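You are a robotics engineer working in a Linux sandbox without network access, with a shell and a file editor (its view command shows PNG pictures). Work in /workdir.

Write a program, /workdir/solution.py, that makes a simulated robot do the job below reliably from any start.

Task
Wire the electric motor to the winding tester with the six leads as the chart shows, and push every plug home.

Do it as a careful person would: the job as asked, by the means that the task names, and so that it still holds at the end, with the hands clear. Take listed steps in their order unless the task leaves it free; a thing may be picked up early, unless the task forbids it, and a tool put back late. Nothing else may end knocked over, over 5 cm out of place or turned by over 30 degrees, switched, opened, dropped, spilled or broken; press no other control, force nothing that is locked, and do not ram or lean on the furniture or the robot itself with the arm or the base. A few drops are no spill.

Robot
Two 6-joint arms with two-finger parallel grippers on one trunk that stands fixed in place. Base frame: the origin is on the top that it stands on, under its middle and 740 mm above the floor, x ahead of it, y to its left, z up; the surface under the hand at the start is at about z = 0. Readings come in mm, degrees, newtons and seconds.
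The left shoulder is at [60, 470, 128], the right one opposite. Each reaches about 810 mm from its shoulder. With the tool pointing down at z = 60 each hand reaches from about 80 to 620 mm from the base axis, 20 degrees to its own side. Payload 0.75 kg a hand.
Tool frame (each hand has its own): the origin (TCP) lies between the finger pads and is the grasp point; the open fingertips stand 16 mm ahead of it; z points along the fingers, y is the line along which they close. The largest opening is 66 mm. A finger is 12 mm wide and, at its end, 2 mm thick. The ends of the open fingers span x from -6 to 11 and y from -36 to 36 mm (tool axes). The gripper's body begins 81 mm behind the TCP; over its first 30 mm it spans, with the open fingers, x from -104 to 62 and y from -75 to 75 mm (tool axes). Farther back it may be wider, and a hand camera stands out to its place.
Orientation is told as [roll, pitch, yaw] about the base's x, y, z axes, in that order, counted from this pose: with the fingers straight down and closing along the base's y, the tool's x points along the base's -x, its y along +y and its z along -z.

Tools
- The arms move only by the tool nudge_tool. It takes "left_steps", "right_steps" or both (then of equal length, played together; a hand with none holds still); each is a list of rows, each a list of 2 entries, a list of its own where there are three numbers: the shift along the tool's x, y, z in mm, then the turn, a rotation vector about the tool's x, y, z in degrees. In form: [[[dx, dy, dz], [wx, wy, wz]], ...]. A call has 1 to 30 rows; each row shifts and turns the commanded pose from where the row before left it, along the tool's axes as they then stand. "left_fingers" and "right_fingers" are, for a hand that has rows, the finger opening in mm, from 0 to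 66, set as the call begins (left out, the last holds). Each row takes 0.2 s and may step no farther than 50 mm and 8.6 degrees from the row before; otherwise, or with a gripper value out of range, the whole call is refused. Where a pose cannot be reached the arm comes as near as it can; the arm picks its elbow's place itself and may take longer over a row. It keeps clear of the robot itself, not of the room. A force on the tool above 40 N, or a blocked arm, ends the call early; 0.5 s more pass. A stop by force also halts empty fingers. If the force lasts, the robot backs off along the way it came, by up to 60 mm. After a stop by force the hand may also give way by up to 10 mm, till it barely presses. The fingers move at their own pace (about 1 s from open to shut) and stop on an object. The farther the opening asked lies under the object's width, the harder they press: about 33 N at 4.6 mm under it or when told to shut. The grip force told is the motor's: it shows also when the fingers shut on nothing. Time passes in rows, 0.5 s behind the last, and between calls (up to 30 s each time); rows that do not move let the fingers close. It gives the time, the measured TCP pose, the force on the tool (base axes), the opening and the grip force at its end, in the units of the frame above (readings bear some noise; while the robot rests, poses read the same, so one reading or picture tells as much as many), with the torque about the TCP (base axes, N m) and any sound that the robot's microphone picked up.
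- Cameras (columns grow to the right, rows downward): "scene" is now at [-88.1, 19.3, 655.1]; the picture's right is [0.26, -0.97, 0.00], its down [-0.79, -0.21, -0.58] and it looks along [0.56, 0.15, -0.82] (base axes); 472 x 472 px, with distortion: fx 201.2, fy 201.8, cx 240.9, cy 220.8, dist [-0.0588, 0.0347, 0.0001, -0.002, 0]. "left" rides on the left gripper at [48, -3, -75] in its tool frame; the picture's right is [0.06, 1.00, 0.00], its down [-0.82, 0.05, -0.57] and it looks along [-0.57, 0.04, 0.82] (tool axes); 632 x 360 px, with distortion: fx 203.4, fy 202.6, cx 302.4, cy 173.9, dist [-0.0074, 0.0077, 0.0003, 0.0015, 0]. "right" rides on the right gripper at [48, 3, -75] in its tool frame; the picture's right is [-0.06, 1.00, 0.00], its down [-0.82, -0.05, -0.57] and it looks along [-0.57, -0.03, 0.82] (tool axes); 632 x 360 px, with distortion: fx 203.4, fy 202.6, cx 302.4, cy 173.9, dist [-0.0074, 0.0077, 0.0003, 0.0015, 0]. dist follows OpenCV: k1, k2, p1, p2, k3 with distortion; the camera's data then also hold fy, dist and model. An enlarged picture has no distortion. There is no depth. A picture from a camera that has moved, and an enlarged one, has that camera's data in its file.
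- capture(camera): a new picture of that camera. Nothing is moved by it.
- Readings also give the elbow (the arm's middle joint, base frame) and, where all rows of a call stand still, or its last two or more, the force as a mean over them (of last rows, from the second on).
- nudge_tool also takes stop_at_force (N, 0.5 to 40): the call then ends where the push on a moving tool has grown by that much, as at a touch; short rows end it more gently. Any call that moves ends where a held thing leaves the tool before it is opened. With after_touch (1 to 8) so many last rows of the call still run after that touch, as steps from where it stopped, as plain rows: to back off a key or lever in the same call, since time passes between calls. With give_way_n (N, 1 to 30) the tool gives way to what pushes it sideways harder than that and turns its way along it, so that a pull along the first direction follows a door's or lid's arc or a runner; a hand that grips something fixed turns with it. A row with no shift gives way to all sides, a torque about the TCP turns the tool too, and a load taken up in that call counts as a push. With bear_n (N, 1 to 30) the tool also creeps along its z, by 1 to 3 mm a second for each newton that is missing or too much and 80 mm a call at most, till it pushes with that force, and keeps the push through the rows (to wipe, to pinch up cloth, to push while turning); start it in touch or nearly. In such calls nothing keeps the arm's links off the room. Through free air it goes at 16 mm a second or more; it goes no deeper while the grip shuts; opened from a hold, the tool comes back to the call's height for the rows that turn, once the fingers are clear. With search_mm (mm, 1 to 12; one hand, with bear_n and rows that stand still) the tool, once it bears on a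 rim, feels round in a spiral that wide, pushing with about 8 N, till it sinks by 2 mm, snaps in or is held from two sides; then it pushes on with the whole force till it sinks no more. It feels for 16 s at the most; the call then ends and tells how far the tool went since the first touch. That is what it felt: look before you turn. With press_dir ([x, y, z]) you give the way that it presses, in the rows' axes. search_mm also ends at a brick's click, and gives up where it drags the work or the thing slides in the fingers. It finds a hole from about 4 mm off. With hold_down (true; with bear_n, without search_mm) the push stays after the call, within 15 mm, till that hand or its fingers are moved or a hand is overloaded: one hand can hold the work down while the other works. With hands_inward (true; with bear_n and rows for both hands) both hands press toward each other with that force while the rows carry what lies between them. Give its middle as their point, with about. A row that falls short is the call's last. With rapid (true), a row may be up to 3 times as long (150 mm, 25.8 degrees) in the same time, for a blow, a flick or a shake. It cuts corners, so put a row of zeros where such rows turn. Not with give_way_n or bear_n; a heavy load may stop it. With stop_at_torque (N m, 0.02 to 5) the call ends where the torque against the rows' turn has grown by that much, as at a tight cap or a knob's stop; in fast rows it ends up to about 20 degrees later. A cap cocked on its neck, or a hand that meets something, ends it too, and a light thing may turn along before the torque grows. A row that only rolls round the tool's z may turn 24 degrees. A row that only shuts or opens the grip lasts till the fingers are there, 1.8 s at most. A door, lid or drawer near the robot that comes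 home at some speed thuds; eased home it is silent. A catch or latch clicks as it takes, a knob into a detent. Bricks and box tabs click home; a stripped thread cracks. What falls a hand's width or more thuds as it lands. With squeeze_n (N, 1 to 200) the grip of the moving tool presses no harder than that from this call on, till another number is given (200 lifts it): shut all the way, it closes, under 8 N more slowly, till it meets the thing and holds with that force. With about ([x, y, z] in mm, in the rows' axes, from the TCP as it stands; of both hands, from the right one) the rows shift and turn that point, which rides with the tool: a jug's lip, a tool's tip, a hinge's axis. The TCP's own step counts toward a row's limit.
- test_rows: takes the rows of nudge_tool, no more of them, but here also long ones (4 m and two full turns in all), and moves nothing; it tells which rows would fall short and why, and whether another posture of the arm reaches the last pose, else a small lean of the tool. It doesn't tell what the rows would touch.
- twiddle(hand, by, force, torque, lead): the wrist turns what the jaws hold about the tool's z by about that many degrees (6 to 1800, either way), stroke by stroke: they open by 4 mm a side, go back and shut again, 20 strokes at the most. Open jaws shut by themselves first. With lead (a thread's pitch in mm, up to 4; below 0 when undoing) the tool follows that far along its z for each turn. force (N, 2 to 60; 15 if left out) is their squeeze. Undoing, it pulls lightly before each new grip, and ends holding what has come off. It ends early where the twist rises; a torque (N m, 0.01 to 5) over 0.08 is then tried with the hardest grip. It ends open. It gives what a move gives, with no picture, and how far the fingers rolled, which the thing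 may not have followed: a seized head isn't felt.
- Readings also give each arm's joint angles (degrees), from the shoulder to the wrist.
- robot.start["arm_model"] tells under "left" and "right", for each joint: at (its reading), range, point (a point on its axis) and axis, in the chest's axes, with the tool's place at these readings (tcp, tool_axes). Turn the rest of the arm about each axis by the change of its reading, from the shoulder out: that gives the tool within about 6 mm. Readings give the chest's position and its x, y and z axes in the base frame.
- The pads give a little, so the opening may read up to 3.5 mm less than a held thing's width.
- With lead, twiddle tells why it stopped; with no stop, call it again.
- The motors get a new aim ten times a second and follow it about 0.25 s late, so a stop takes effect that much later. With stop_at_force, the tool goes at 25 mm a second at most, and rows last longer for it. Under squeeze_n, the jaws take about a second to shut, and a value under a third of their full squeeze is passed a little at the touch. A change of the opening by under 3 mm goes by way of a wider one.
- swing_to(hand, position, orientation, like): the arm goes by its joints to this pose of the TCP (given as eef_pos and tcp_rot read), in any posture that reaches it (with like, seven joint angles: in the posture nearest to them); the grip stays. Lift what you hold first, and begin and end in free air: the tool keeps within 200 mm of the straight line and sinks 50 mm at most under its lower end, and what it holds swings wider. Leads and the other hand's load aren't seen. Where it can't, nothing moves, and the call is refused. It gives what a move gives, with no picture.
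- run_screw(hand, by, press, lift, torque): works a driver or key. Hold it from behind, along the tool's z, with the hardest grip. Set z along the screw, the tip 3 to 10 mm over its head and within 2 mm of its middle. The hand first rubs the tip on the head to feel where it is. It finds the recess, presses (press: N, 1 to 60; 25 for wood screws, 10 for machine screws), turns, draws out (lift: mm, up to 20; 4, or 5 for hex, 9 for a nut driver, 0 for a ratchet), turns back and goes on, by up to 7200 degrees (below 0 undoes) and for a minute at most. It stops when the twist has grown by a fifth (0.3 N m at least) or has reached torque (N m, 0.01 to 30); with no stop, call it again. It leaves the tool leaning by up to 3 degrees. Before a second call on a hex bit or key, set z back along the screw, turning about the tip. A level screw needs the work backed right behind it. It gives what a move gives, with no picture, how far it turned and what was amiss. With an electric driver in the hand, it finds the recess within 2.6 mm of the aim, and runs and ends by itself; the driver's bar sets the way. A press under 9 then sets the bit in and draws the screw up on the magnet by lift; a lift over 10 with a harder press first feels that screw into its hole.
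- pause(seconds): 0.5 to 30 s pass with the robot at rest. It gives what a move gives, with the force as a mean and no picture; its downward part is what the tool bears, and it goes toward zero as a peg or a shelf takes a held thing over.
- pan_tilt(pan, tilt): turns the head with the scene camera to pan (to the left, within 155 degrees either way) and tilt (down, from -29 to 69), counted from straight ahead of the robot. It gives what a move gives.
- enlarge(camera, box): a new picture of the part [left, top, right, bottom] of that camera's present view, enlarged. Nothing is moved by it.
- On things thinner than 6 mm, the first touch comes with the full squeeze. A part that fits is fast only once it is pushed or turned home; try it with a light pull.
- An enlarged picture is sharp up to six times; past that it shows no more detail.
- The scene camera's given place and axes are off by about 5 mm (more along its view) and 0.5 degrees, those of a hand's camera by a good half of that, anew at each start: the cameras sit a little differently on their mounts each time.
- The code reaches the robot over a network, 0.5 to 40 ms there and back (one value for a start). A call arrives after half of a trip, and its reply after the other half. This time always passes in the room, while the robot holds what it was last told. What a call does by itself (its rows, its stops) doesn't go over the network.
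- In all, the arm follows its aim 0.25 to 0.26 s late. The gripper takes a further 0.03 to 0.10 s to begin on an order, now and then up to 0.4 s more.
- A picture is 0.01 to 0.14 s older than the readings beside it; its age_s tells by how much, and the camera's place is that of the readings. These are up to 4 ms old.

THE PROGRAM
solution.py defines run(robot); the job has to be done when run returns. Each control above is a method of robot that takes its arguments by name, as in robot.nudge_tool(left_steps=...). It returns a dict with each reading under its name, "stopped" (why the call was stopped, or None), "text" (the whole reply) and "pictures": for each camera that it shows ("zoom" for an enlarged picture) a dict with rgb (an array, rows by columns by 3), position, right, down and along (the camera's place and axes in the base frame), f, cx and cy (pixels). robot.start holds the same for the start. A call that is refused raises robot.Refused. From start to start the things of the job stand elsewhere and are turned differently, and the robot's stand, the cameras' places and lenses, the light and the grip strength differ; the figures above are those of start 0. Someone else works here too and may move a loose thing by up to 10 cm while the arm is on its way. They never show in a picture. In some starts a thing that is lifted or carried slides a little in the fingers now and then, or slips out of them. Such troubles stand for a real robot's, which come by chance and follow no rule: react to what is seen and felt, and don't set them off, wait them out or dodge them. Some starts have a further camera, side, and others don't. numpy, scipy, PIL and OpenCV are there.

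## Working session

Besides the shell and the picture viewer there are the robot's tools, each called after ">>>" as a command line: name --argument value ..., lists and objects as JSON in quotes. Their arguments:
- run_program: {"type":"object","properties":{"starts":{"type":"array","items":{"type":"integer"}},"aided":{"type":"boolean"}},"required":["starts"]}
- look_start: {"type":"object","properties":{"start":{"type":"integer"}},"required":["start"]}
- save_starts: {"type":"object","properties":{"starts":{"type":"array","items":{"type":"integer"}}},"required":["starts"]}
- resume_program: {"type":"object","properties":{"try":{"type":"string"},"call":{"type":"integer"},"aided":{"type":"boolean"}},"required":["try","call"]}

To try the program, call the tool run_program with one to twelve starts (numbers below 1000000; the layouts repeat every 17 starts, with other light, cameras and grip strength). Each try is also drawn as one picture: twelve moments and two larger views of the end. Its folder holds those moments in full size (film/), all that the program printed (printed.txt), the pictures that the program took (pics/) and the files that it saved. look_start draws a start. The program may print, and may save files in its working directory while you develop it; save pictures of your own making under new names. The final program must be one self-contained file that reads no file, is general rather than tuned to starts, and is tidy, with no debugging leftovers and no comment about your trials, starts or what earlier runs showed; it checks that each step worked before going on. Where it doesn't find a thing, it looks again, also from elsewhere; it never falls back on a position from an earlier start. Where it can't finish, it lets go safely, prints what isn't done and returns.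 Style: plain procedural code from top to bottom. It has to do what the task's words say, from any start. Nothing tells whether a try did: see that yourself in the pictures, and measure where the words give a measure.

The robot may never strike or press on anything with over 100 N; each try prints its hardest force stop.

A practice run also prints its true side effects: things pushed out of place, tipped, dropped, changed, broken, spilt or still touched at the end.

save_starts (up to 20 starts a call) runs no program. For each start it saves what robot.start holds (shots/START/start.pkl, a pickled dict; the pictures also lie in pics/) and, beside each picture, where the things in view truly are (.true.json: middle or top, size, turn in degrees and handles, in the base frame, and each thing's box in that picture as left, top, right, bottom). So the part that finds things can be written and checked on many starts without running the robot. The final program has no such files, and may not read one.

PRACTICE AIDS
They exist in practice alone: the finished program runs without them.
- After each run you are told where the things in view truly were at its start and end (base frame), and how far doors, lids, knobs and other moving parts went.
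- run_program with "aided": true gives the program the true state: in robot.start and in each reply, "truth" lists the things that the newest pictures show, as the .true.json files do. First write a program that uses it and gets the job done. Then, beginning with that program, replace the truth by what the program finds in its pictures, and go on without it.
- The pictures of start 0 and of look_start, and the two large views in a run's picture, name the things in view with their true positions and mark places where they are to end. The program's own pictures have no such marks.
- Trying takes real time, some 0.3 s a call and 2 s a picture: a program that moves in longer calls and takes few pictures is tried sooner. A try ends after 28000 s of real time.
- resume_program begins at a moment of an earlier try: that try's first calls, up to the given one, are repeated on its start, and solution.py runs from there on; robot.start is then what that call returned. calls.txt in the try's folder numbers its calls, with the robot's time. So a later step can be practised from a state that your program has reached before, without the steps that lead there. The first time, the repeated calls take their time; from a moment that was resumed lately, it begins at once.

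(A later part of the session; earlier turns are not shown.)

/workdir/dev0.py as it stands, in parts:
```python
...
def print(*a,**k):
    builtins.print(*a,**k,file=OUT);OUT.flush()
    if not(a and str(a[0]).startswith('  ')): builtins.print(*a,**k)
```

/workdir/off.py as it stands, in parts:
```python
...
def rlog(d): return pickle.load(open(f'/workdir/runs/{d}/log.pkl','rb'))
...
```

```bash
cd /workdir && cat src/p5_plug.py src/p6_pick.py
```

```text
# ---------------------------------------------------------------- seeing plugs

# The logarithm of each lead's colour over the table's.
COLOURS = dict(brown=(-0.72, -1.15, -1.5), red=(-0.24, -1.5, -1.6), black=(-1.65, -1.65, -1.6),
               yellow=(0., -0.2, -1.68), grey=(-0.55, -0.55, -0.52), blue=(-1.5, -0.96, -0.38))
# A plug's radius by the distance from the tip of its pin. A plug is given as its tip and the way it points.
PROFILE = np.array([(0, 1.1), (3, 2), (17.99, 2), (18, 4.9), (19, 6), *[(22 + 2 * i, 4 if i % 2 else 6) for i in range(12)],
                    (48, 6), (51, 4), (62, 3)])
PIN = 18.


def hull_mask(pic, bodies):
    """The pixels covered by convex bodies, each given by points."""
    mask = np.zeros(pic["image"].shape[:2], np.uint8)
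    for points in bodies:
        hull = cv2.convexHull(np.clip(project(pic, points) * 8, -1e6, 1e6).astype(np.int32))
        cv2.fillConvexPoly(mask, hull, 255, cv2.LINE_8, 3)
    return mask


def hidden_by(arm, pic, bulk):
    """The pixels that the fingers, what they hold and these boxes cover."""
    place, axes = pose(arm)
    finger = (FINGER[:-4] + [0, arm["width"] / 2, 0]) * [1.1, 1, 1] + [0, 0, 2]
    bodies = [finger, finger * [1, -1, 1]]
    if "plug" in arm:
        tip, way = arm["plug"]
        bodies.append(np.vstack([tip - length * way + [0, y, 0] for length in (0, 80) for y in (-7, 7)]))
    return hull_mask(pic, [place + body @ axes.T for body in bodies]
                     + [face["place"] + box_points(box[:2], box[2:4], box[4:], 500) @ face["turned"].T for face, box in bulk])


def table_map(arm, pic, middle, size, scale):
    """The table from above in colours relative to its own, the part of it in sight, and the first pixel's place."""
    frame = (np.r_[middle[:2], 6], np.array([1., 0, 0]), np.array([0., 1, 0]), size, scale)
    free = plane_view(pic, *frame, 255 - hidden_by(arm, pic, BULK + plugged_bulk(44)))[0] == 255
    view, corner = plane_view(pic, *frame, cv2.GaussianBlur(pic["image"], (0, 0), 0.35 * scale_at(pic, middle) / scale))
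    small = cv2.resize(view * free[..., None], None, fx=0.4 / scale, fy=0.4 / scale, interpolation=cv2.INTER_AREA)
    small = cv2.morphologyEx(cv2.medianBlur(small, 5), cv2.MORPH_CLOSE, np.ones((15, 15), np.uint8))
    ground = cv2.resize(cv2.blur(small, (5, 5)), view.shape[1::-1])
    return np.log((view + 4) / (ground + 4)), free, corner


def likeness(shades, colour):
    wanted = np.array(COLOURS[colour], np.float32)
    hue, light = wanted - wanted.mean(), shades.mean(2)
    off_hue = np.linalg.norm(shades - light[..., None] - hue, axis=2) / (0.09 + 0.27 * np.linalg.norm(hue))
    off_light = (light - wanted.mean()) / (0.22 if colour == "grey" else 0.45)
    return np.exp(-0.5 * (off_hue**2 + off_light**2))


def plugs_on_table(plan, colour, scale):
    """Likely plugs of a colour in a table map, best first: score, middle and heading."""
    shades, free, corner = plan
    alike = cv2.GaussianBlur(likeness(shades, colour), (0, 0), 0.8 * scale) * free
    margin, step = int(50 * scale), round(1.4 * scale)
    filled, blocked = np.pad(alike, margin), np.pad(alike + 0.6 * ~free, margin, constant_values=0.6)
    rows, columns = np.array(np.nonzero(cv2.GaussianBlur(filled, (0, 0), 3.5 * scale)[::step, ::step] > 0.42)) * step
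    if not len(rows):
        return []

    def mean(image, yaw, along, across):
        x, y, _ = np.rint(about_z(yaw) @ (box_points(np.subtract(31, along), across, (0, 0), 3.5) * scale).T).astype(int)
        return image[rows[:, None] + y, columns[:, None] + x].mean(1)

    yaws, scores = np.arange(0, 360, 6), []
    for yaw in yaws:
        body = [mean(filled, yaw, along, across) for along in ((19, 29), (33, 47)) for across in ((-4, -1), (1, 4))]
        front = 0.7 * mean(blocked, yaw, (3, 12), (-5, 5)) + 0.5 * mean(blocked, yaw, (-13, -3), (-3, 3))
        flanks = sum(mean(blocked, yaw, (18, 68), (9 * side, 12 * side)) for side in (-1, 1)) / 2
        scores.append((np.min(body, 0) + np.mean(body, 0)) / 2 * np.sqrt(mean(filled, yaw, (50, 67), (-1, 1)))
                      * np.maximum(1 - front, 0) * (1 - 0.8 * flanks))
    best, found = np.max(scores, 0), []
    while best.max() > 0.2 and len(found) < 4:
        i = best.argmax()
        middle = corner + np.array([columns[i] - margin, rows[i] - margin, 0]) / scale
        found.append((best[i], middle, float(yaws[np.argmax(scores, 0)[i]])))
        best[np.hypot(rows - rows[i], columns - columns[i]) < 28 * scale] = 0
    return found


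def plug_outline(pic, tip, way, count=160):
    """Points on the outline of a plug, their distances from its tip and their normals in the picture."""
    side, a = unit(np.cross(way, pic["at"] - tip)), np.radians(np.arange(0, 360, 15))[:, None]
    ring = np.cos(a) * side + np.sin(a) * np.cross(way, side)
    lengths = np.union1d(PROFILE[:, 0], [7, 10, 13, 54, 58])
    rings = tip - lengths[:, None, None] * way + np.interp(lengths, *PROFILE.T)[:, None, None] * ring
    pixels, zoom = project(pic, rings), 10 / scale_at(pic, tip)
    first = pixels.min((0, 1)) - 2 / zoom
    drawn = (pixels - first) * zoom
    mask = np.zeros(np.minimum(drawn.max((0, 1))[::-1] + 3, 2000).astype(int), np.uint8)
    for pair in zip(drawn, drawn[1:]):
        cv2.fillConvexPoly(mask, cv2.convexHull(np.rint(np.vstack(pair) * 8).astype(np.int32)), 1, cv2.LINE_8, 3)
    border = max(cv2.findContours(mask, cv2.RETR_EXTERNAL, cv2.CHAIN_APPROX_NONE)[0], key=len)[:, 0].astype(float)
    picks = np.linspace(0, len(border), count, endpoint=False).astype(int)
    along = (np.roll(border, -4, 0) - np.roll(border, 4, 0))[picks]
    border = sum(np.roll(border, i, 0) for i in range(-2, 3))[picks] / 5
    nearest = np.linalg.norm(drawn.reshape(-1, 1, 2) - border, axis=2).argmin(0)
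    depths = (rings.reshape(-1, 3)[nearest] - pic["at"]) @ pic["axes"][:, 2:]
    points = pic["at"] + depths * np.c_[(border / zoom + first - pic["middle"]) / pic["f"], np.ones(count)] @ pic["axes"].T
    return points, lengths[nearest // len(ring)], np.c_[-along[:, 1], along[:, 0]] / np.linalg.norm(along, axis=1)[:, None]


def edge_field(pic, blur):
    """The edges of a picture, light or dark, as their strength along twice their direction."""
    image = cv2.GaussianBlur(np.log(pic["image"] + 12), (0, 0), blur)
    x, y = (cv2.Sobel(image, -1, *order) * blur / 8 for order in ((1, 0), (0, 1)))
    field = np.dstack([(x * x - y * y).mean(2), (2 * x * y).mean(2)])
    return field / (np.linalg.norm(field, axis=2, keepdims=True) + 0.012**2)**0.85


def edge_strength(field, pixels, normals):
    x, y = normals.T
    return (sample(field, pixels, 0) * np.c_[x * x - y * y, 2 * x * y]).sum(2)


def search_plug(pic, guesses, shifts, hidden):
    """Shift each guessed plug to where its outline lies best along the picture's edges. Gives scores and plugs, best first."""
    field, found = edge_field(pic, max(1, 0.4 * scale_at(pic, guesses[0][0]))), []
    for tip, way in guesses:
        points, lengths, normals = plug_outline(pic, tip, way, 100)
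        shown = (lengths < 62) & ((lengths <= hidden[0]) | (lengths > hidden[1]))
        scores = edge_strength(field, project(pic, points[shown] + shifts[:, None]), normals[shown]).mean(1)
        found.append((scores.max(), (tip + shifts[scores.argmax()], way)))
    return sorted(found, key=score_of, reverse=True)


def sharp_edges(pic, pixels, normals, reach):
    """Offsets along the normals of an outline to the sharpest edges near it, light or dark, and where there is one."""
    t = np.arange(-round(2 * reach) - 5, round(2 * reach) + 6) / 2
    lines = cv2.GaussianBlur(sample(pic["image"], pixels[:, None] + normals[:, None] * t[:, None], 0), (9, 5), 1.6, sigmaY=1.2)
    slope = np.linalg.norm((lines[:, 6:-4] - lines[:, 4:-6]) / (lines.mean(1, keepdims=True) + 12), axis=2)
    best = (slope * np.exp(-0.6 * (t[5:-5] / reach)**2)).argmax(1).clip(1, slope.shape[1] - 2)
    a, b, c = (slope[np.arange(len(best)), best + i] for i in (-1, 0, 1))
    return (t[5 + best] + 0.25 * np.clip((a - c) / np.minimum(a - 2 * b + c, -1e-6), -2, 2),
            (b > 0.03) & (b > 0.95 * np.maximum(a, c)))


def in_picture(pic, pixels, margin):
    return ((pixels > margin) & (pixels < np.subtract(pic["image"].shape[1::-1], margin + 1))).all(1)


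def fit_plug(pic, tip, way, stiffness, hidden):
    """Fit a plug's outline to a picture. Gives the share of its outline that agrees, and the plug."""
    pull = np.zeros(6)
    for reach in np.maximum(np.array([1.6, 1.2, 0.9, 0.6, 0.6]) * scale_at(pic, tip), 2):
        points, lengths, normals = plug_outline(pic, tip, way, 320)
        pixels = project(pic, points)
        shown = (lengths < 3) | (lengths >= PIN) & (lengths < 62) & ((lengths <= hidden[0]) | (lengths > hidden[1]))
        shown &= in_picture(pic, pixels, reach + 3)
        offsets, found = sharp_edges(pic, pixels, normals, reach)
        middle = tip - 31 * way
        step, agree = pose_step(pic, points, normals, offsets, found & shown, middle, max(0.7, reach / 3), stiffness, pull)
        way = turn(step[3:]) @ way
        tip, pull = middle + step[:3] + 31 * way, pull - step
    return agree.sum() / max(shown.sum(), 60), (tip, way)


# ---------------------------------------------------------------- finding and picking up plugs

SEARCH = dict(left=[(290, 250), (290, 400), (270, 110), (420, 340), (170, 220), (250, -10)],
              right=[(260, -150), (260, -300), (270, -10), (340, -230), (120, -130), (220, 50)])
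ON_TABLE = np.diag([0.01, 0.01, 1, 0.1, 0.1, 0.01])
GRIP = 33.                             # where along a plug it is held
TILT = 28                              # of the fingers toward the pin of a plug that they hold


def plug_colour(plan, plug, scale):
    shades, _, corner = plan
    points = plug[0] - corner - box_points((20, 48), (-3, 3), (0, 0), 1.5) @ about_z(heading(plug[1])).T
    body = np.median(sample(shades, points[None, :, :2] * scale, 0), axis=1, keepdims=True)
    return max(COLOURS, key=lambda colour: likeness(body, colour)[0, 0])


def plug_on_table(pic, middle, yaws, pitches, along, across):
    """Search round a place on the table for a plug and fit it. Gives how well it fits, and the plug."""
    ways = [about_z(yaw) @ about_y(pitch)[:, 0] for yaw in yaws for pitch in pitches]
    shifts = box_points((-along, along), (-across, across), (0, 0), 1) @ about_z(yaws[0]).T
    trials = search_plug(pic, [(middle + 31 * way + UP * max(-12 * way[2], 0), way) for way in ways], shifts, (0, 0))
    share, plug = max((fit_plug(pic, *plug, ON_TABLE, (0, 0)) for _, plug in trials[:3]), key=score_of)
    print("   on table %.2f %.2f" % (trials[0][0], share), plug[0] - 31 * plug[1], round(heading(plug[1])), round(57 * plug[1][2]))
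    return share, plug


def overlook(arm, x, y):
    """Go to where the hand's camera has a good view of a part of the table, and map it."""
    target = np.array([x, y, 6.])
    for distance, yaw in product((440, 380, 320), arm["side"] * np.array([80, 50, 0, -80])):
        if travel(arm, view_posture(arm, target, distance, -8, yaw), 66):
            return table_map(arm, picture(arm, target, 290), target, (640, 480), 1.)
    return None


def confirm_plug(arm, colour, middle, yaw):
    """Take a closer picture of what may be a plug of a colour. Gives how well it fits one, and the plug."""
    pic = picture(arm, middle, 90)
    share, plug = max((plug_on_table(pic, middle, yaw + flip + np.array([0, -8, -4, 4, 8]), (0, 10), 24, 5)
                       for flip in (0, 180)), key=score_of)
    return share * (plug_colour(table_map(arm, pic, middle, (160, 160), 2.), plug, 2.) == colour), plug


def find_plug(arm, colour):
    """Look over the table for a loose plug of a colour, on the arm's own side first."""
    best = (0.55, None)
    for x, y in SEARCH[arm["name"]]:
        plan = overlook(arm, x, y)
        for score, middle, yaw in plugs_on_table(plan, colour, 1.)[:3] if plan else []:
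            print("   candidate %.2f" % score, middle, yaw)
            best = max(best, confirm_plug(arm, colour, middle, yaw), key=score_of)
            if best[0] > 0.72:
                return best[1]
    return best[1]


def grasp_pose(plug, tilt, lean, twist, floor):
    """The pose that has the plug between the fingers and their lowest corner at floor, and the way in."""
    dip = np.clip(-np.degrees(plug[1][2]), -8, 15)
    axes = tool_axes(heading(plug[1]) + twist, tilt - dip, lean)
    spot, inward = plug[0] - GRIP * plug[1], axes @ about_y(tilt - dip)[:, 2]
    lowest = min((axes @ (TIP + [0, y, 0]))[2] for y in (-7.5, 7.5))
    return spot - inward * (6 + lowest - floor) / inward[2], axes, inward


def plan_grasp(arm, plug):
    """The most upright grasp that the arm can reach and the hand has room for: tilt, lean and twist."""
    grasps = product((TILT, 24, 34, 20, 8, -8), (0, *np.outer((10, 17, 24, 31, 38, 45), (1, -1)).ravel()), (0, -12, 12, -24, 24))
    for grasp in sorted(grasps, key=lambda g: 2 * abs(g[0] - TILT) + 25 * (g[0] < 20) + abs(g[1]) + 1.3 * abs(g[2])):
        place, axes, inward = grasp_pose(plug, *grasp, 0)
        if all(reachable(arm, place - back * inward, axes, 18, 6) for back in (0, 45)):
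            return grasp
    return None


def see_held(arm):
    """Measure how the plug lies in the fingers. Gives the picture, or None if the plug isn't seen there."""
    place, axes = pose(arm)
    tip, way = place + axes @ arm["plug"][0], axes @ arm["plug"][1]
    pic = picture(arm, tip - 28 * way, 52)
    frame = np.c_[way, axes[:, 1], np.cross(way, axes[:, 1])]
    stiffness = np.kron(np.eye(2), frame) @ np.diag([1, 0.3, 3, 1, 0.5, 0.5]) @ np.kron(np.eye(2), frame).T
    share, plug = fit_plug(pic, tip, way, stiffness, (19, 44))
    print("   held %.2f" % share, axes.T @ (plug[0] - place), axes.T @ plug[1] * 57.3, arm["plug"][0])
    if share < 0.8:
        ways = [turn(pitch * axes[:, 1]) @ way for pitch in range(-24, 25, 4)]
        trials = search_plug(pic, [(tip + GRIP * (other - way), other) for other in ways],
                             box_points((-12, 12), (-2, 2), (-3, 3), 1) @ frame.T, (19, 44))
        share, plug = max([(share + 0.06, plug)] + [fit_plug(pic, *guess, stiffness, (19, 44)) for _, guess in trials[:4]], key=score_of)
        print("   held again %.2f" % share, axes.T @ (plug[0] - place), axes.T @ plug[1] * 57.3)
    if share < 0.55:
        return None
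    arm["plug"] = axes.T @ (plug[0] - place), axes.T @ plug[1]
    return pic


def holds(arm):
    return 9 < arm["width"] < 12.5


def let_go(arm):
    """Open the fingers and draw them off the plug."""
    way = arm.pop("plug")[1]
    send(arm, [], 20, rest=3)
    place, axes = pose(arm)
    return slide(arm, place + 45 * axes @ np.cross(way, [0, 1, 0]), axes)


def pick_up(arm, plug, anchor, opening=17, floor=-1.5):
    """Grasp a plug that lies on the table and lift it. Its lead may be fixed at anchor."""
    grasp = plan_grasp(arm, plug)
    print("   grasp", grasp)
    if grasp is None:
        return False
    place, axes, inward = grasp_pose(plug, *grasp, floor)
    if not travel(arm, inverse(arm, place - 45 * inward, axes), opening):
        return False
    middle = (plug[0] - 31 * plug[1]) * [1, 1, 0] + 6 * UP
    share, plug = plug_on_table(picture(arm, middle, 55), middle, heading(plug[1]) + np.array([0, -4, 4]), (0, -6, 6, 12, 18), 8, 8)
    place, axes, inward = grasp_pose(plug, *grasp, floor)
    if not (share > 0.6 and settle(arm, place - 14 * inward, axes, TIP, inward, 0.8) and slide(arm, place, axes, 5, free=False)):
        return False
    send(arm, [], 0, rest=4)
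    now, now_axes = pose(arm)
    way = about_y(grasp[0]) @ [-1, 0, 0]
    arm["plug"], arm["anchor"] = (now_axes.T @ (plug[0] - GRIP * plug[1] - now) * [1, 0, 1] + GRIP * way, way), anchor
    print("   closed", arm["width"], now - place, arm["force"])
    if holds(arm) and slide(arm, place - 45 * inward, axes, 15, rest=1) and holds(arm) and see_held(arm):
        return True
    put_down(arm, plug)
    return False


def put_down(arm, *spots):
    """Lay the held plug on the table, at the first spot (a plug's tip and way) with room for the hand, and let go."""
    held_tip, held_way = arm["plug"]
    tilt = np.degrees(np.arctan2(held_way[2], -held_way[0]))
    for (tip, way), lean, twist in product(spots if arm["width"] > 3 else (), (0, 15, -15, 30, -30, 45, -45), (0, -25, 25)):
        axes = tool_axes(heading(way) + twist, tilt, lean)
        place = tip - 31 * way - axes @ (held_tip - 31 * held_way)
        place[2] = max(6.5 - (axes @ held_tip)[2], -(hand_points(12) @ axes.T)[:, 2].min())
        if reachable(arm, place, axes, 20, 4) and (np.linalg.norm(place - pose(arm)[0]) < 25
                                                   or travel(arm, inverse(arm, place + 25 * UP, axes))):
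            slide(arm, place, axes, 8, free=False)
            break
    return let_go(arm)
```

```bash
cd /workdir && cat src/p7_insert.py src/p8_job.py && cat mk.py dev0.py e13.py e15.py off.py fv.py
```

```text
# ---------------------------------------------------------------- plugging in

STIFFNESS = np.array([2.5, 4., 5., 1.8, 3.5, 0.25])     # of the joints, N m per degree


def socket_of(face, index):
    """A socket's mouth and the way into it."""
    return face["place"] + face["turned"] @ face["sockets"][index], -face["turned"][:, 2]


def track_face(arm, face, pic):
    """Follow a face that may have been shifted on the table. Tells whether the picture shows it."""
    outline = face_outline(face)
    hidden = hidden_by(arm, pic, plugged_bulk(50))
    for searched in (False, True):
        guess = find_face(pic, face, face["place"], 0.5) if searched else (face["place"], face["turned"])
        if guess is None:
            break
        place, axes, agree = fit_outline(pic, outline, *guess, (5, 4, 3, 2, 1.2, 1.2), (0.05, 0.5))
        shown = sample(hidden, project(pic, place + outline[0] @ axes.T)[None], 255)[0] == 0
        print("   face %.2f of %.2f" % (agree[shown].mean(), shown.mean()), place - face["place"], turn_of(axes @ face["turned"].T))
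        if shown.mean() > 0.25 and agree[shown].mean() > 0.7:
            face["place"], face["turned"] = place, axes
            return True
    return False


def look_at_face(arm, face):
    """Look at a face and note where it stands. Gives the picture, or None."""
    for distance, tilt, yaw in face["views"]:
        if travel(arm, view_posture(arm, face["place"], distance, tilt, face_yaw(face) + yaw), None if "plug" in arm else 66):
            pic = picture(arm, face["place"], face["border"][1] + 50)
            if track_face(arm, face, pic):
                return pic
    return None


def plug_gap(face, index, pic):
    """How far the plug in a socket stands out from home, or None if none is seen there."""
    (mouth, into), axes = socket_of(face, index), face["turned"]
    home = mouth + PIN * into
    score, (tip, _) = search_plug(pic, [(home, into)], box_points((-1, 1), (-1, 1), (-2, 18), 0.5) @ axes.T, (-1, PIN - 1))[0]
    print("   gap %.2f" % score, (tip - home) @ axes)
    return (home - tip) @ into if score > 0.15 else None


def find_socket(pic, face, index):
    """A socket's mouth as a close picture shows it, or None."""
    mouth, _ = socket_of(face, index)
    axes, scale = face["turned"], scale_at(pic, mouth)
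    a = np.arange(90) * np.pi / 45
    ring = np.c_[np.cos(a), np.sin(a), 0 * a] @ axes.T
    points = np.vstack([mouth + radius * ring for radius in (face["radius"], 3.2, 2.5)])
    along = project(pic, points + 0.1 * np.cross(np.tile(ring, (3, 1)), axes[:, 2])) - project(pic, points)
    normals = np.c_[-along[:, 1], along[:, 0]] / np.linalg.norm(along, axis=1)[:, None]
    shifts = box_points((-5, 5), (-5, 5), (0, 0), 0.2) @ axes.T
    scores = edge_strength(edge_field(pic, max(1, 0.2 * scale)), project(pic, points + shifts[:, None]), normals).mean(1)
    print("   socket %.2f" % scores.max(), shifts[scores.argmax()] @ axes)
    if scores.max() < 0.12:
        return None
    mouth = mouth + shifts[scores.argmax()]
    for _ in range(2):
        points = mouth + face["radius"] * ring
        edges = sharp_edges(pic, project(pic, points), normals[:len(ring)], 0.5 * scale)
        step, agree = pose_step(pic, points, normals[:len(ring)], *edges, mouth, 0.5, np.diag([1, 1, 1, 1e4, 1e4, 1e4]), np.zeros(6))
        print("   rim %.2f" % agree.mean(), step[:3] @ axes)
        mouth = mouth + step[:3]
    return mouth


def plan_push(arm, face, index):
    """The tool's axes in which the held plug can be pushed into a socket."""
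    (tip, way), (mouth, into) = arm["plug"], socket_of(face, index)
    inward = unit(np.cross([0, 1, 0], way))
    for roll in face["rolls"]:
        across = face["turned"] @ about_z(roll) @ [0, -1, 0]
        axes = np.c_[into, across, np.cross(into, across)] @ np.array([way, inward, np.cross(way, inward)])
        if all(reachable(arm, mouth + depth * into - axes @ tip, axes, 20, 2.5) for depth in (-22, PIN)):
            print("   roll", roll)
            return axes
    return None


def strain(arm, q, point, force):
    """The lead of the joints' aims that makes a point of the tool push with a force."""
    place, axes, points, directions = links(arm, q)
    return np.cross(directions, place + axes @ point - points) @ force / 1000 / STIFFNESS


def stroke(arm, mouth, way, axes, goal, most, step=2.):
    """Drive the held plug's tip along a line through mouth, holding it on the line as the force grows.
    Ends at a snap, at the depth goal or where the force most(depth) brings it no farther; gives the depth."""
    tip, aside, force, stalled = arm["plug"][0], np.zeros(3), 0., 0
    arm["heard"] = ""
    place, now_axes = pose(arm)
    depth = (place + now_axes @ tip - mouth) @ way
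    for _ in range(40):
        if depth >= goal or stalled == 2 or "snap" in arm["heard"] or not holds(arm):
            break
        target = mouth + (depth + step) * way - axes @ tip
        q, led = (nearest_posture(arm, target + shift, axes, posture(arm)) for shift in (0, aside))
        if not send(arm, [aim_for(arm, led, q - posture(arm)) + strain(arm, q, tip, force * way)]):
            break
        place, now_axes = pose(arm)
        off = place + now_axes @ tip - mouth
        gain, depth = off @ way - depth, off @ way
        aside = np.clip(aside - 0.5 * (off - depth * way), -5, 5)
        stalled = stalled + 1 if force >= most(depth) and gain < 0.3 else 0
        print("   push %.1f" % force, off @ np.c_[axes[:, 1], np.cross(way, axes[:, 1]), way], aside, arm["force"] @ way, arm["heard"])
        force = np.clip(force + 1.5 * (step - gain), 0, most(depth))
    return depth


def align(arm, face, index):
    """Bring the held plug's tip just before a socket. Gives the mouth and the tool's axes, or None."""
    mouth, into = socket_of(face, index)
    axes = plan_push(arm, face, index)
    for _ in range(3):
        if axes is None or not settle(arm, mouth - 12 * into - axes @ arm["plug"][0], axes, arm["plug"][0], into, 1.2):
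            return None
        before = arm["plug"][0]
        pic = see_held(arm) if holds(arm) else None
        mouth = None if pic is None else find_socket(pic, face, index)
        if mouth is None:
            return None
        axes = turn_onto(axes @ arm["plug"][1], into) @ axes
        if np.linalg.norm(arm["plug"][0] - before) < 2:
            break
    tip = arm["plug"][0]
    return (mouth, axes) if settle(arm, mouth - 4 * into - axes @ tip, axes, tip, into, 0.6) else None


def carry_to(arm, face, index):
    """Carry the held plug to a socket, looking on the way whether the tester still stands where it stood."""
    if plan_push(arm, face, index) is None or face is TESTER and look_at_face(arm, face) is None:
        return False
    axes, (mouth, into) = plan_push(arm, face, index), socket_of(face, index)
    return axes is not None and travel(arm, inverse(arm, mouth - 22 * into - axes @ arm["plug"][0], axes)) and holds(arm)


def plug_in(arm, face, index):
    """Push the held plug into a socket. Tells whether it went in; if not, it is still held, clear of the socket."""
    into = -face["turned"][:, 2]
    for _ in range(3):
        aligned = align(arm, face, index)
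        if aligned is None:
            return False
        mouth, axes = aligned
        depth = stroke(arm, mouth, into, axes, PIN + 4, lambda depth: 7 if depth < 4 else face["push"])
        if "snap" in arm["heard"] or depth > PIN - 2:
            send(arm, [aim_for(arm, posture(arm), 0)])
            return True
        stroke(arm, mouth, -into, axes, 6, lambda depth: 14, 3.)
    return False


# ---------------------------------------------------------------- the job

# Each lead's sockets on the motor and on the tester, as the chart shows them.
CHART = dict(brown=("U1", "1"), red=("U2", "2"), black=("V1", "3"), yellow=("V2", "4"), grey=("W1", "5"), blue=("W2", "6"))


def socket_index(face, colour):
    return face["labels"].index(CHART[colour][face is TESTER])


def anchor_of(colour):
    """Where a lead leaves its plug, if one of its ends is plugged in."""
    for face in (TESTER, MOTOR):
        if colour in face["plugged"].values():
            mouth, into = socket_of(face, socket_index(face, colour))
            return mouth - 44 * into
    return None


def rear_first(arm):
    """The leads' colours, beginning with the one whose plug on this arm's side lies farthest from the robot."""
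    plans = [overlook(arm, x, y) for x, y in SEARCH[arm["name"]][:2]]
    seen = {colour: max((found for plan in plans if plan for found in plugs_on_table(plan, colour, 1.)),
                        key=score_of, default=(0, UP)) for colour in CHART}
    print("   seen", {c: (round(float(v[0]), 2), v[1][:2].round()) for c, v in seen.items()})
    return sorted(CHART, key=lambda colour: -seen[colour][1][0])


def motor_lean():
    return np.degrees(np.arccos(MOTOR["turned"][2, 2]))


def tug_lead(arm, slant, most):
    """Pull the rearmost lead up and toward the robot by its plug on this arm's side, till the motor lets go of it."""
    side = arm["side"]
    plug = find_plug(arm, rear_first(arm)[0])
    if plug is None or not pick_up(arm, plug, None):
        return
    foot, way = MOTOR["place"] + MOTOR["turned"] @ [-45 * side, -65, -146], unit(slant)
    reach, grip = np.linalg.norm(plug[0] - GRIP * plug[1] - foot), arm["plug"][0] - GRIP * arm["plug"][1]
    peak = 0
    for beyond in range(-30, most, 15):
        place = foot + (reach + beyond) * way
        axes = [turn_onto(-UP, -unit(UP + part * way)) @ tool_axes(105 * side, 0) for part in (2, 1, 0.5, 0)]
        axes = next((one for one in axes if reachable(arm, place, one, 12, 5)), None)
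        if axes is None or not (slide(arm, place, axes, rest=2, free=False) if beyond > -30 else travel(arm, inverse(arm, place, axes))):
            break
        pull = -arm["force"] @ way
        print("   pull", beyond, round(pull), arm["force"], arm["width"], pose(arm)[0], axes[:, 2])
        if pull > 10:
            along = unit(axes.T @ way * [1, 0, 1])
            arm["plug"] = grip + GRIP * along, along
        peak = max(peak, pull)
        if not holds(arm) or pull > 28 or pull < peak - 7 and peak > 10:
            break
    put_down(arm, *[(np.array([x, plug[0][1] - side * inward, 6]), side * np.array([0., 1, 0]))
                    for inward in (0, 50, 100) for x in (foot[0] - 40, foot[0] - 90)])


def wire_end(arm, face, colour):
    """Put a loose plug of a lead into its socket on a face."""
    index = socket_index(face, colour)
    for attempt in range(4):
        print("   ==", face["name"], colour, attempt)
        plug = find_plug(arm, colour)
        if plug is None or not pick_up(arm, plug, anchor_of(colour)):
            continue
        if carry_to(arm, face, index) and plug_in(arm, face, index):
            let_go(arm)
            face["plugged"][index] = colour
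            seen = look_at_face(arm, face)
            if seen:
                plug_gap(face, index, seen)
            return True
        put_down(arm, plug)
        look_at_face(arm, face)
    return False
import sys,glob,base64,zlib,pickle
src=''.join(open(f).read() for f in sorted(glob.glob('/workdir/src/p*.py')))
if len(sys.argv)>1:
    src+=open('/workdir/dev0.py').read()+open(sys.argv[1]).read()
if len(sys.argv)>2:
    b=open(sys.argv[2],'rb').read();src+='\nSTATE=%r\n'%base64.b64encode(zlib.compress(b)).decode();print('resume at call',pickle.loads(b)['calls'])
compile(src,'solution.py','exec');open('/workdir/solution.py','w').write(src)

import sys, pickle, time, base64, zlib
np.set_printoptions(precision=2,suppress=True,linewidth=200)
LOG=[];CALLS=[0];LAST={}
class Counted:
    def __init__(s,r): s.r=r;s.start=r.start
    def __getattr__(s,n):
        def f(*a,**k):
            CALLS[0]+=1;out=getattr(s.r,n)(*a,**k);LAST['reply']=out
            if 'truth' in out: LAST['truth']=out['truth']
            return out
        return f
def bare(arm): return {k:(v.copy() if hasattr(v,'copy') else v) for k,v in arm.items() if k not in('robot','other')}
_send=send
def send(arm,aims,*a,**k):
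    q0=arm['read'].copy();ok=_send(arm,aims,*a,**k)
    LOG.append(dict(tag='send',call=CALLS[0],hand=arm['name'],q0=q0,aims=aims,read=arm['read'].copy(),force=arm['force'],ok=ok,width=arm['width'],opts=(a,k),reply={k:v for k,v in LAST['reply'].items() if k not in('pictures','truth')}));return ok
_picture=picture
def picture(arm,*a,**k):
    pic=_picture(arm,*a,**k)
    LOG.append(dict(tag='pic',call=CALLS[0],name=LAST.pop('name',sys._getframe(1).f_code.co_name),plugged=[dict(f['plugged']) for f in(MOTOR,TESTER)],hand=arm['name'],pic=dict(pic,image=pic['image'].astype(np.uint8)),arm=bare(arm),args=a,faces=[(f.get('place'),f.get('turned')) for f in(MOTOR,TESTER)]));print('      [pic %d call %d]'%(sum(e['tag']=='pic' for e in LOG)-1,CALLS[0]));return pic
def named(n): LAST['name']=n
def save(): pickle.dump(LOG,open('log.pkl','wb'))
def snap(name,arms,**more):
    pickle.dump(dict(calls=CALLS[0],arms=[bare(a) for a in arms],motor=MOTOR,tester=TESTER,more=more),open('snap_%s.pkl'%name,'wb'));print('snap',name,'at call',CALLS[0])
def restore(robot):
    d=pickle.loads(zlib.decompress(base64.b64decode(STATE)));CALLS[0]=d['calls'];[f.update({k:v for k,v in d[n].items() if k in('place','turned','plugged')}) for f,n in((MOTOR,'motor'),(TESTER,'tester'))]
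    for a in d['arms']: a['robot']=robot;a.setdefault('heard','')
    return d['arms'],d['more']
def run(robot):
    try: experiment(Counted(robot))
    finally: save()
def watch(arm,tg,hw=60,name='watch'):
    named(name);return picture(arm,np.array(tg,float),hw)
def show(a,t=''):
    print(t,'tcp',pose(a)[0],'F',a['force'],'w',a['width'])
def heard():
    t=LAST['reply']['text'];return [l for l in t.split('\n') if any(w in l.lower() for w in('sound','click','hear','thud','stop','felt','sank','went'))]

import builtins
OUT=open('out.txt','w')
def print(*a,**k):
    builtins.print(*a,**k,file=OUT);OUT.flush()
    if not(a and str(a[0]).startswith('  ')): builtins.print(*a,**k)
def experiment(robot):
    (L,R),_=restore(robot)
    for c in ('black','yellow','blue','brown','red','grey'):
        print(wire_end(R,TESTER,c));snap('t_'+c,(L,R))
    print([k for k in robot.enlarge(camera='left',box=[0,0,100,60])])
    park(R)
    look_at_face(L,MOTOR)
    for c in ('yellow','grey','red','black','blue','brown'):
        print(wire_end(L,MOTOR,c));snap('m_'+c,(L,R))
    park(L)
def experiment(robot):
    L,R=make_arms(robot)
    survey(L,R);snap('survey',(L,R))
    print('lean %.2f'%motor_lean(),MOTOR['place'])
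    plug=find_plug(L,'yellow')
    if plug is None or not pick_up(L,plug,None): return print('no pick')
    snap('held',(L,R),plug=plug)
    foot=MOTOR['place']+MOTOR['turned']@[-45,-65,-146]
    ln=np.linalg.norm(plug[0]-GRIP*plug[1]-foot);out=[]
    w=MOTOR['turned']@unit([-0.15,-0.5,0.87])
    A=turn_onto(-UP,-w)@tool_axes(90,0)
    travel(L,inverse(L,foot+(ln-25)*w,A))
    for extra in range(-15,200,15):
        if not slide(L,foot+(ln+extra)*w,A,rest=2,free=False): print('stopped',extra);break
        out.append(round(float(-L['force']@w)));print('   pull',extra,L['force'],L['width'],pose(L)[0])
        if extra%45==0:
            LOG.append(dict(tag='scene',im=robot.enlarge(camera='scene',box=[130,100,330,300])['pictures']['zoom']['rgb']))
        if L['width']<3 or out[-1]>30: break
    print('pull',out,L['width'])
    watch(L,pose(L)[0],60)
    slide(L,np.array([foot[0]-110,foot[1]+ln-20,50]),tool_axes(90,-30))
    let_go(L)
    look_at_face(L,MOTOR);print('lean %.2f'%motor_lean(),MOTOR['place'],face_yaw(MOTOR))
    overlook(L,290,250)
# offline helpers
import pickle, glob, json, sys, time, os
def load_parts(*names):
    g={}
    exec(compile(''.join(open('/workdir/src/'+n).read() for n in names),'parts','exec'),g); return g
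def logof(s,pat=('009','010')):
    for p in pat:
        f=f'/workdir/runs/{p}_start{s}/log.pkl'
        if os.path.exists(f): return pickle.load(open(f,'rb'))
def fpic(e):
    import numpy as np
    return dict(e['pic'],image=e['pic']['image'].astype(np.float32))
def grid(ims,out,cols,w):
    import cv2, numpy as np
    ims=[cv2.resize(np.clip(i,0,255).astype(np.uint8),(w,int(round(i.shape[0]*w/i.shape[1]))),interpolation=cv2.INTER_AREA if i.shape[1]>w else cv2.INTER_CUBIC) for i in ims]
    h=max(i.shape[0] for i in ims);rows=(len(ims)+cols-1)//cols
    o=np.zeros((rows*(h+3),cols*(w+3),3),np.uint8)
    for k,i in enumerate(ims):
        if i.ndim==2:i=np.dstack([i]*3)
        o[k//cols*(h+3):k//cols*(h+3)+i.shape[0],k%cols*(w+3):k%cols*(w+3)+w]=i
    cv2.imwrite('/workdir/v/'+out+'.png',o[...,::-1])
def ALL(): return load_parts(*sorted(os.path.basename(f) for f in glob.glob('/workdir/src/p*.py')))
def rlog(d): return pickle.load(open(f'/workdir/runs/{d}/log.pkl','rb'))
def dots(im,px,col=(0,255,0),r=1.2):
    import cv2
    for u,v in px:
        if abs(u)<5000 and abs(v)<5000: cv2.circle(im,(int(u*8),int(v*8)),int(8*r),col,-1,cv2.LINE_AA,3)
def plot(series,w,h,title=''):
    """series: list of (x,y,colour,line)"""
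    import cv2, numpy as np
    im=np.full((h,w,3),255,np.uint8)
    X=np.concatenate([np.asarray(s[0],float) for s in series]);Y=np.concatenate([np.asarray(s[1],float) for s in series])
    x0,x1,y0,y1=X.min(),X.max()+1e-9,Y.min(),Y.max()+1e-9
    f=lambda x,y:np.c_[40+(np.asarray(x,float)-x0)/(x1-x0)*(w-50),h-18-(np.asarray(y,float)-y0)/(y1-y0)*(h-28)].astype(int)
    for k,(a,b) in enumerate(((x0,x1),(y0,y1))):
        st=10**np.floor(np.log10((b-a)/2));st*=(1 if (b-a)/st<8 else 2 if (b-a)/st<14 else 5)
        for v in np.arange(np.ceil(a/st),b/st)*st:
            p=f([v,v],[y0,y1]) if k==0 else f([x0,x1],[v,v])
            cv2.line(im,tuple(map(int,p[0])),tuple(map(int,p[1])),(215,)*3 if abs(v)>1e-9 else (120,)*3)
            cv2.putText(im,'%g'%round(v,4),(int(p[0,0])-8,h-4) if k==0 else (1,int(p[0,1])+4),0,.38,(0,0,0),1)
    for x,y,c,line in series:
        p=f(x,y)
        if line: cv2.polylines(im,[p.astype(np.int32)],False,c,1,cv2.LINE_AA)
        for q in p: cv2.circle(im,(int(q[0]),int(q[1])),2,c,-1)
    cv2.putText(im,title,(50,14),0,.5,(0,0,0),1)
    return im
# fv.py RUN cols w idx... : pictures with the stored plug model
from off import *
globals().update(ALL())
run=sys.argv[1];cols=int(sys.argv[2]);w=int(sys.argv[3])
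P=[e for e in rlog(run) if e['tag']=='pic'];ims=[]
for k in map(int,sys.argv[4:]):
    e=P[k];im=e['pic']['image'];im=np.clip(im*(200/np.percentile(im,97)),0,255).astype(np.uint8);a=e['arm']
    if 'plug' in a and e['name']=='see_held':
        p,A=pose(a);dots(im,project(e['pic'],plug_outline(e['pic'],p+A@a['plug'][0],A@a['plug'][1],80)[0]),r=.8)
    cv2.putText(im,'%d %s c%d'%(k,e['name'],e['call']),(3,18),0,.7,(255,0,255),2);ims.append(im)
grid(ims,'a',cols,w)
```

```bash
cd /workdir && ls runs/021_start0 runs/021_start0/film runs/020_start2 && ls shots | head -30 && ls shots/0 shots/0/pics; cat runs/020_start2/printed.txt | head -40
```

```text
runs/020_start2:
calls.txt
film
film.png
log.pkl
out.txt
pics
printed.txt
snap_held.pkl
snap_survey.pkl
solution.py

runs/021_start0:
calls.txt
film
film.png
log.pkl
out.txt
pics
printed.txt
snap_survey.pkl
solution.py

runs/021_start0/film:
00_0s.png
01_20s.png
02_32s.png
03_52s.png
04_68s.png
05_84s.png
06_98s.png
07_120s.png
08_149s.png
09_180s.png
10_203s.png
11_232s.png
0
1
10
11
12
13
14
15
16
2
3
4
5
6
7
8
9
shots/0:
pics
start.pkl

shots/0/pics:
000_left.json
000_left.png
000_left.true.json
000_right.json
000_right.png
000_right.true.json
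000_scene.json
000_scene.png
000_scene.true.json
calibration 9 0.39636383132400377
snap survey at call 21
lean 2.55 [480.67 265.9  147.73]
snap held at call 33
pull [1, 4, 12, 12, 11, 12, 11, 12, 11, 12, 13, 11, 12, 10, 11] 10.8
lean 1.84 [470.28 261.24 147.06] 12.700648187946584
```

View /workdir/start0/pics/000_scene.png

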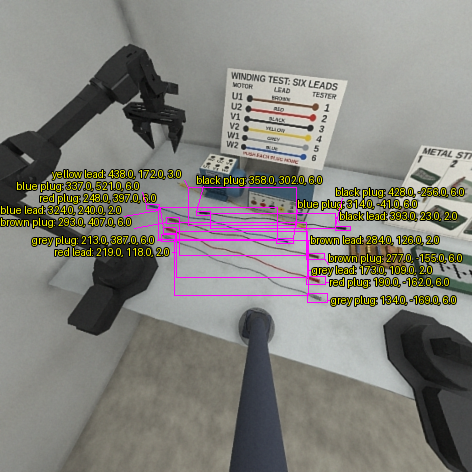

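```bash
cd /workdir && python - <<'E'
from off import *
for r in ('020_start2','021_start10','020_start0'):
    P=[e for e in rlog(r) if e['tag']=='pic']
    print(r,[(i,e['name'],e['call']) for i,e in enumerate(P)][:30])
E
cat t26.py; cat shots/2/pics/000_left.true.json | head -60
```

```text
020_start2 [(0, 'sight_face', 3), (1, 'sight_face', 5), (2, 'sight_face', 7), (3, 'sight_face', 9), (4, 'sight_face', 11), (5, 'sight_face', 14), (6, 'sight_face', 16), (7, 'sight_face', 18), (8, 'sight_face', 20), (9, 'overlook', 23), (10, 'overlook', 25), (11, 'confirm_plug', 26), (12, 'pick_up', 28), (13, 'see_held', 33), (14, 'watch', 55), (15, 'look_at_face', 60), (16, 'overlook', 62)]
021_start10 [(0, 'sight_face', 3), (1, 'sight_face', 5), (2, 'sight_face', 7), (3, 'sight_face', 9), (4, 'sight_face', 11), (5, 'sight_face', 14), (6, 'sight_face', 16), (7, 'sight_face', 18), (8, 'sight_face', 20), (9, 'sight_face', 22), (10, 'overlook', 25), (11, 'overlook', 27), (12, 'overlook', 29), (13, 'overlook', 31), (14, 'confirm_plug', 32), (15, 'pick_up', 34), (16, 'see_held', 40), (17, 'look_at_face', 52), (18, 'overlook', 54), (19, 'overlook', 57), (20, 'overlook', 60), (21, 'overlook', 62), (22, 'overlook', 64), (23, 'confirm_plug', 65), (24, 'pick_up', 67), (25, 'see_held', 73), (26, 'look_at_face', 79), (27, 'overlook', 81), (28, 'overlook', 84), (29, 'overlook', 87)]
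020_start0 [(0, 'sight_face', 3), (1, 'sight_face', 5), (2, 'sight_face', 7), (3, 'sight_face', 9), (4, 'sight_face', 11), (5, 'sight_face', 14), (6, 'sight_face', 16), (7, 'sight_face', 18), (8, 'sight_face', 20), (9, 'overlook', 23), (10, 'overlook', 25), (11, 'confirm_plug', 26), (12, 'pick_up', 28), (13, 'see_held', 33), (14, 'watch', 55), (15, 'look_at_face', 60), (16, 'overlook', 62)]
from off import *
import numpy as np, cv2
ims=[]
for s in range(17):
    d=pickle.load(open(f'shots/{s}/start.pkl','rb'));p=d['pictures']['scene']
    R=np.c_[p['right'],p['down'],p['along']]
    xs=np.arange(900,-300,-3.);ys=np.arange(900,-900,-3.)
    P=np.dstack(list(np.meshgrid(xs,ys,indexing='ij'))+[np.zeros((len(xs),len(ys)))])
    c=((P-p['position'])@R).reshape(-1,3);c[c[:,2]<1]=[1e4,1e4,1]
    K=np.array([[p['f'],0,p['cx']],[0,p.get('fy',p['f']),p['cy']],[0,0,1]])
    px=cv2.projectPoints(c,np.zeros(3),np.zeros(3),K,np.array(p.get('dist',np.zeros(5)),float))[0].reshape(len(xs),len(ys),2).astype(np.float32)
    im=cv2.remap(p['rgb'],px[...,0],px[...,1],cv2.INTER_LINEAR)
    for y in (600,700,-600,-700):
        for x in range(0,400,8): im[x,int((900-y)/3)]=(255,0,0)
    for x in (700,800):
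        for y in range(0,600,8): im[int((900-x)/3),y]=(255,0,0)
    cv2.putText(im,str(s),(3,22),0,.8,(255,0,255),2);ims.append(im)
grid(ims[:9],'a',3,600);grid(ims[9:],'b',3,600)
{"time_s": 0.0, "things": [{"name": "grey lead", "centre": [193.0, 131.0, 2.0], "corners": [[181.0, 383.0, 6.0], [206.0, -121.0, 6.0], [206.0, -121.0, 6.0], [181.0, 383.0, 6.0]], "top_z": 6.0, "box": [83, 13, 367, 28]}, {"name": "grey plug", "centre": [179.0, 412.0, 6.0], "size": [12.0, 12.0, 62.0], "yaw": -178.0, "tilt": 90, "foot_top_z": [0.0, 12.0], "box": [367, 16, 406, 25]}, {"name": "grey plug", "centre": [208.0, -149.0, 6.0], "size": [12.0, 12.0, 62.0], "yaw": -178.0, "tilt": 90, "foot_top_z": [0.0, 12.0], "box": [49, 14, 85, 24]}, {"name": "red lead", "centre": [239.0, 149.0, 2.0], "corners": [[239.0, 401.0, 6.0], [240.0, -103.0, 6.0], [240.0, -103.0, 6.0], [239.0, 401.0, 6.0]], "top_z": 6.0, "box": [102, 42, 371, 63]}, {"name": "red plug", "centre": [239.0, 430.0, 6.0], "size": [12.0, 12.0, 62.0], "yaw": 179.0, "tilt": 90, "foot_top_z": [0.0, 12.0], "box": [370, 59, 406, 67]}, {"name": "red plug", "centre": [240.0, -132.0, 6.0], "size": [12.0, 12.0, 62.0], "yaw": 179.0, "tilt": 90, "foot_top_z": [0.0, 12.0], "box": [69, 38, 104, 48]}, {"name": "brown lead", "centre": [284.0, 59.0, 2.0], "corners": [[286.0, 311.0, 6.0], [283.0, -193.0, 6.0], [283.0, -193.0, 6.0], [286.0, 311.0, 6.0]], "top_z": 6.0, "box": [67, 65, 318, 87]}, {"name": "brown plug", "centre": [286.0, 340.0, 6.0], "size": [12.0, 12.0, 62.0], "yaw": 178.0, "tilt": 90, "foot_top_z": [0.0, 12.0], "box": [318, 84, 350, 91]}, {"name": "brown plug", "centre": [283.0, -222.0, 6.0], "size": [12.0, 12.0, 62.0], "yaw": 178.0, "tilt": 90, "foot_top_z": [0.0, 12.0], "box": [37, 60, 70, 69]}, {"name": "blue lead", "centre": [317.0, 197.0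, 2.0], "corners": [[321.0, 449.0, 6.0], [315.0, -55.0, 6.0], [315.0, -55.0, 6.0], [321.0, 449.0, 6.0]], "top_z": 6.0, "box": [141, 87, 386, 111]}, {"name": "blue plug", "centre": [322.0, 478.0, 6.0], "size": [12.0, 12.0, 62.0], "yaw": 178.0, "tilt": 90, "foot_top_z": [0.0, 12.0], "box": [385, 108, 417, 115]}, {"name": "blue plug", "centre": [314.0, -84.0, 6.0], "size": [12.0, 12.0, 62.0], "yaw": 178.0, "tilt": 90, "foot_top_z": [0.0, 12.0], "box": [112, 83, 142, 91]}, {"name": "black lead", "centre": [331.0, 75.0, 2.0], "corners": [[320.0, -177.0, 6.0], [320.0, -177.0, 6.0], [343.0, 327.0, 6.0], [343.0, 327.0, 6.0]], "top_z": 6.0, "box": [85, 85, 323, 117]}, {"name": "black plug", "centre": [344.0, 356.0, 6.0], "size": [12.0, 12.0, 62.0], "yaw": 176.0, "tilt": 90, "foot_top_z": [0.0, 12.0], "box": [322, 115, 352, 122]}, {"name": "black plug", "centre": [318.0, -206.0, 6.0], "size": [12.0, 12.0, 62.0], "yaw": 176.0, "tilt": 90, "foot_top_z": [0.0, 12.0], "box": [55, 80, 88, 89]}, {"name": "yellow lead", "centre": [433.0, 171.0, 3.0], "corners": [[403.0, -77.0, 6.0], [403.0, -77.0, 6.0], [445.0, 417.0, 6.0], [445.0, 417.0, 6.0]], "top_z": 6.0, "box": [145, 127, 357, 165]}]}
```

```bash
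cd /workdir && python fv.py 020_start2 2 900 1 2 3 10 15 16
```

```text
(no output)
```

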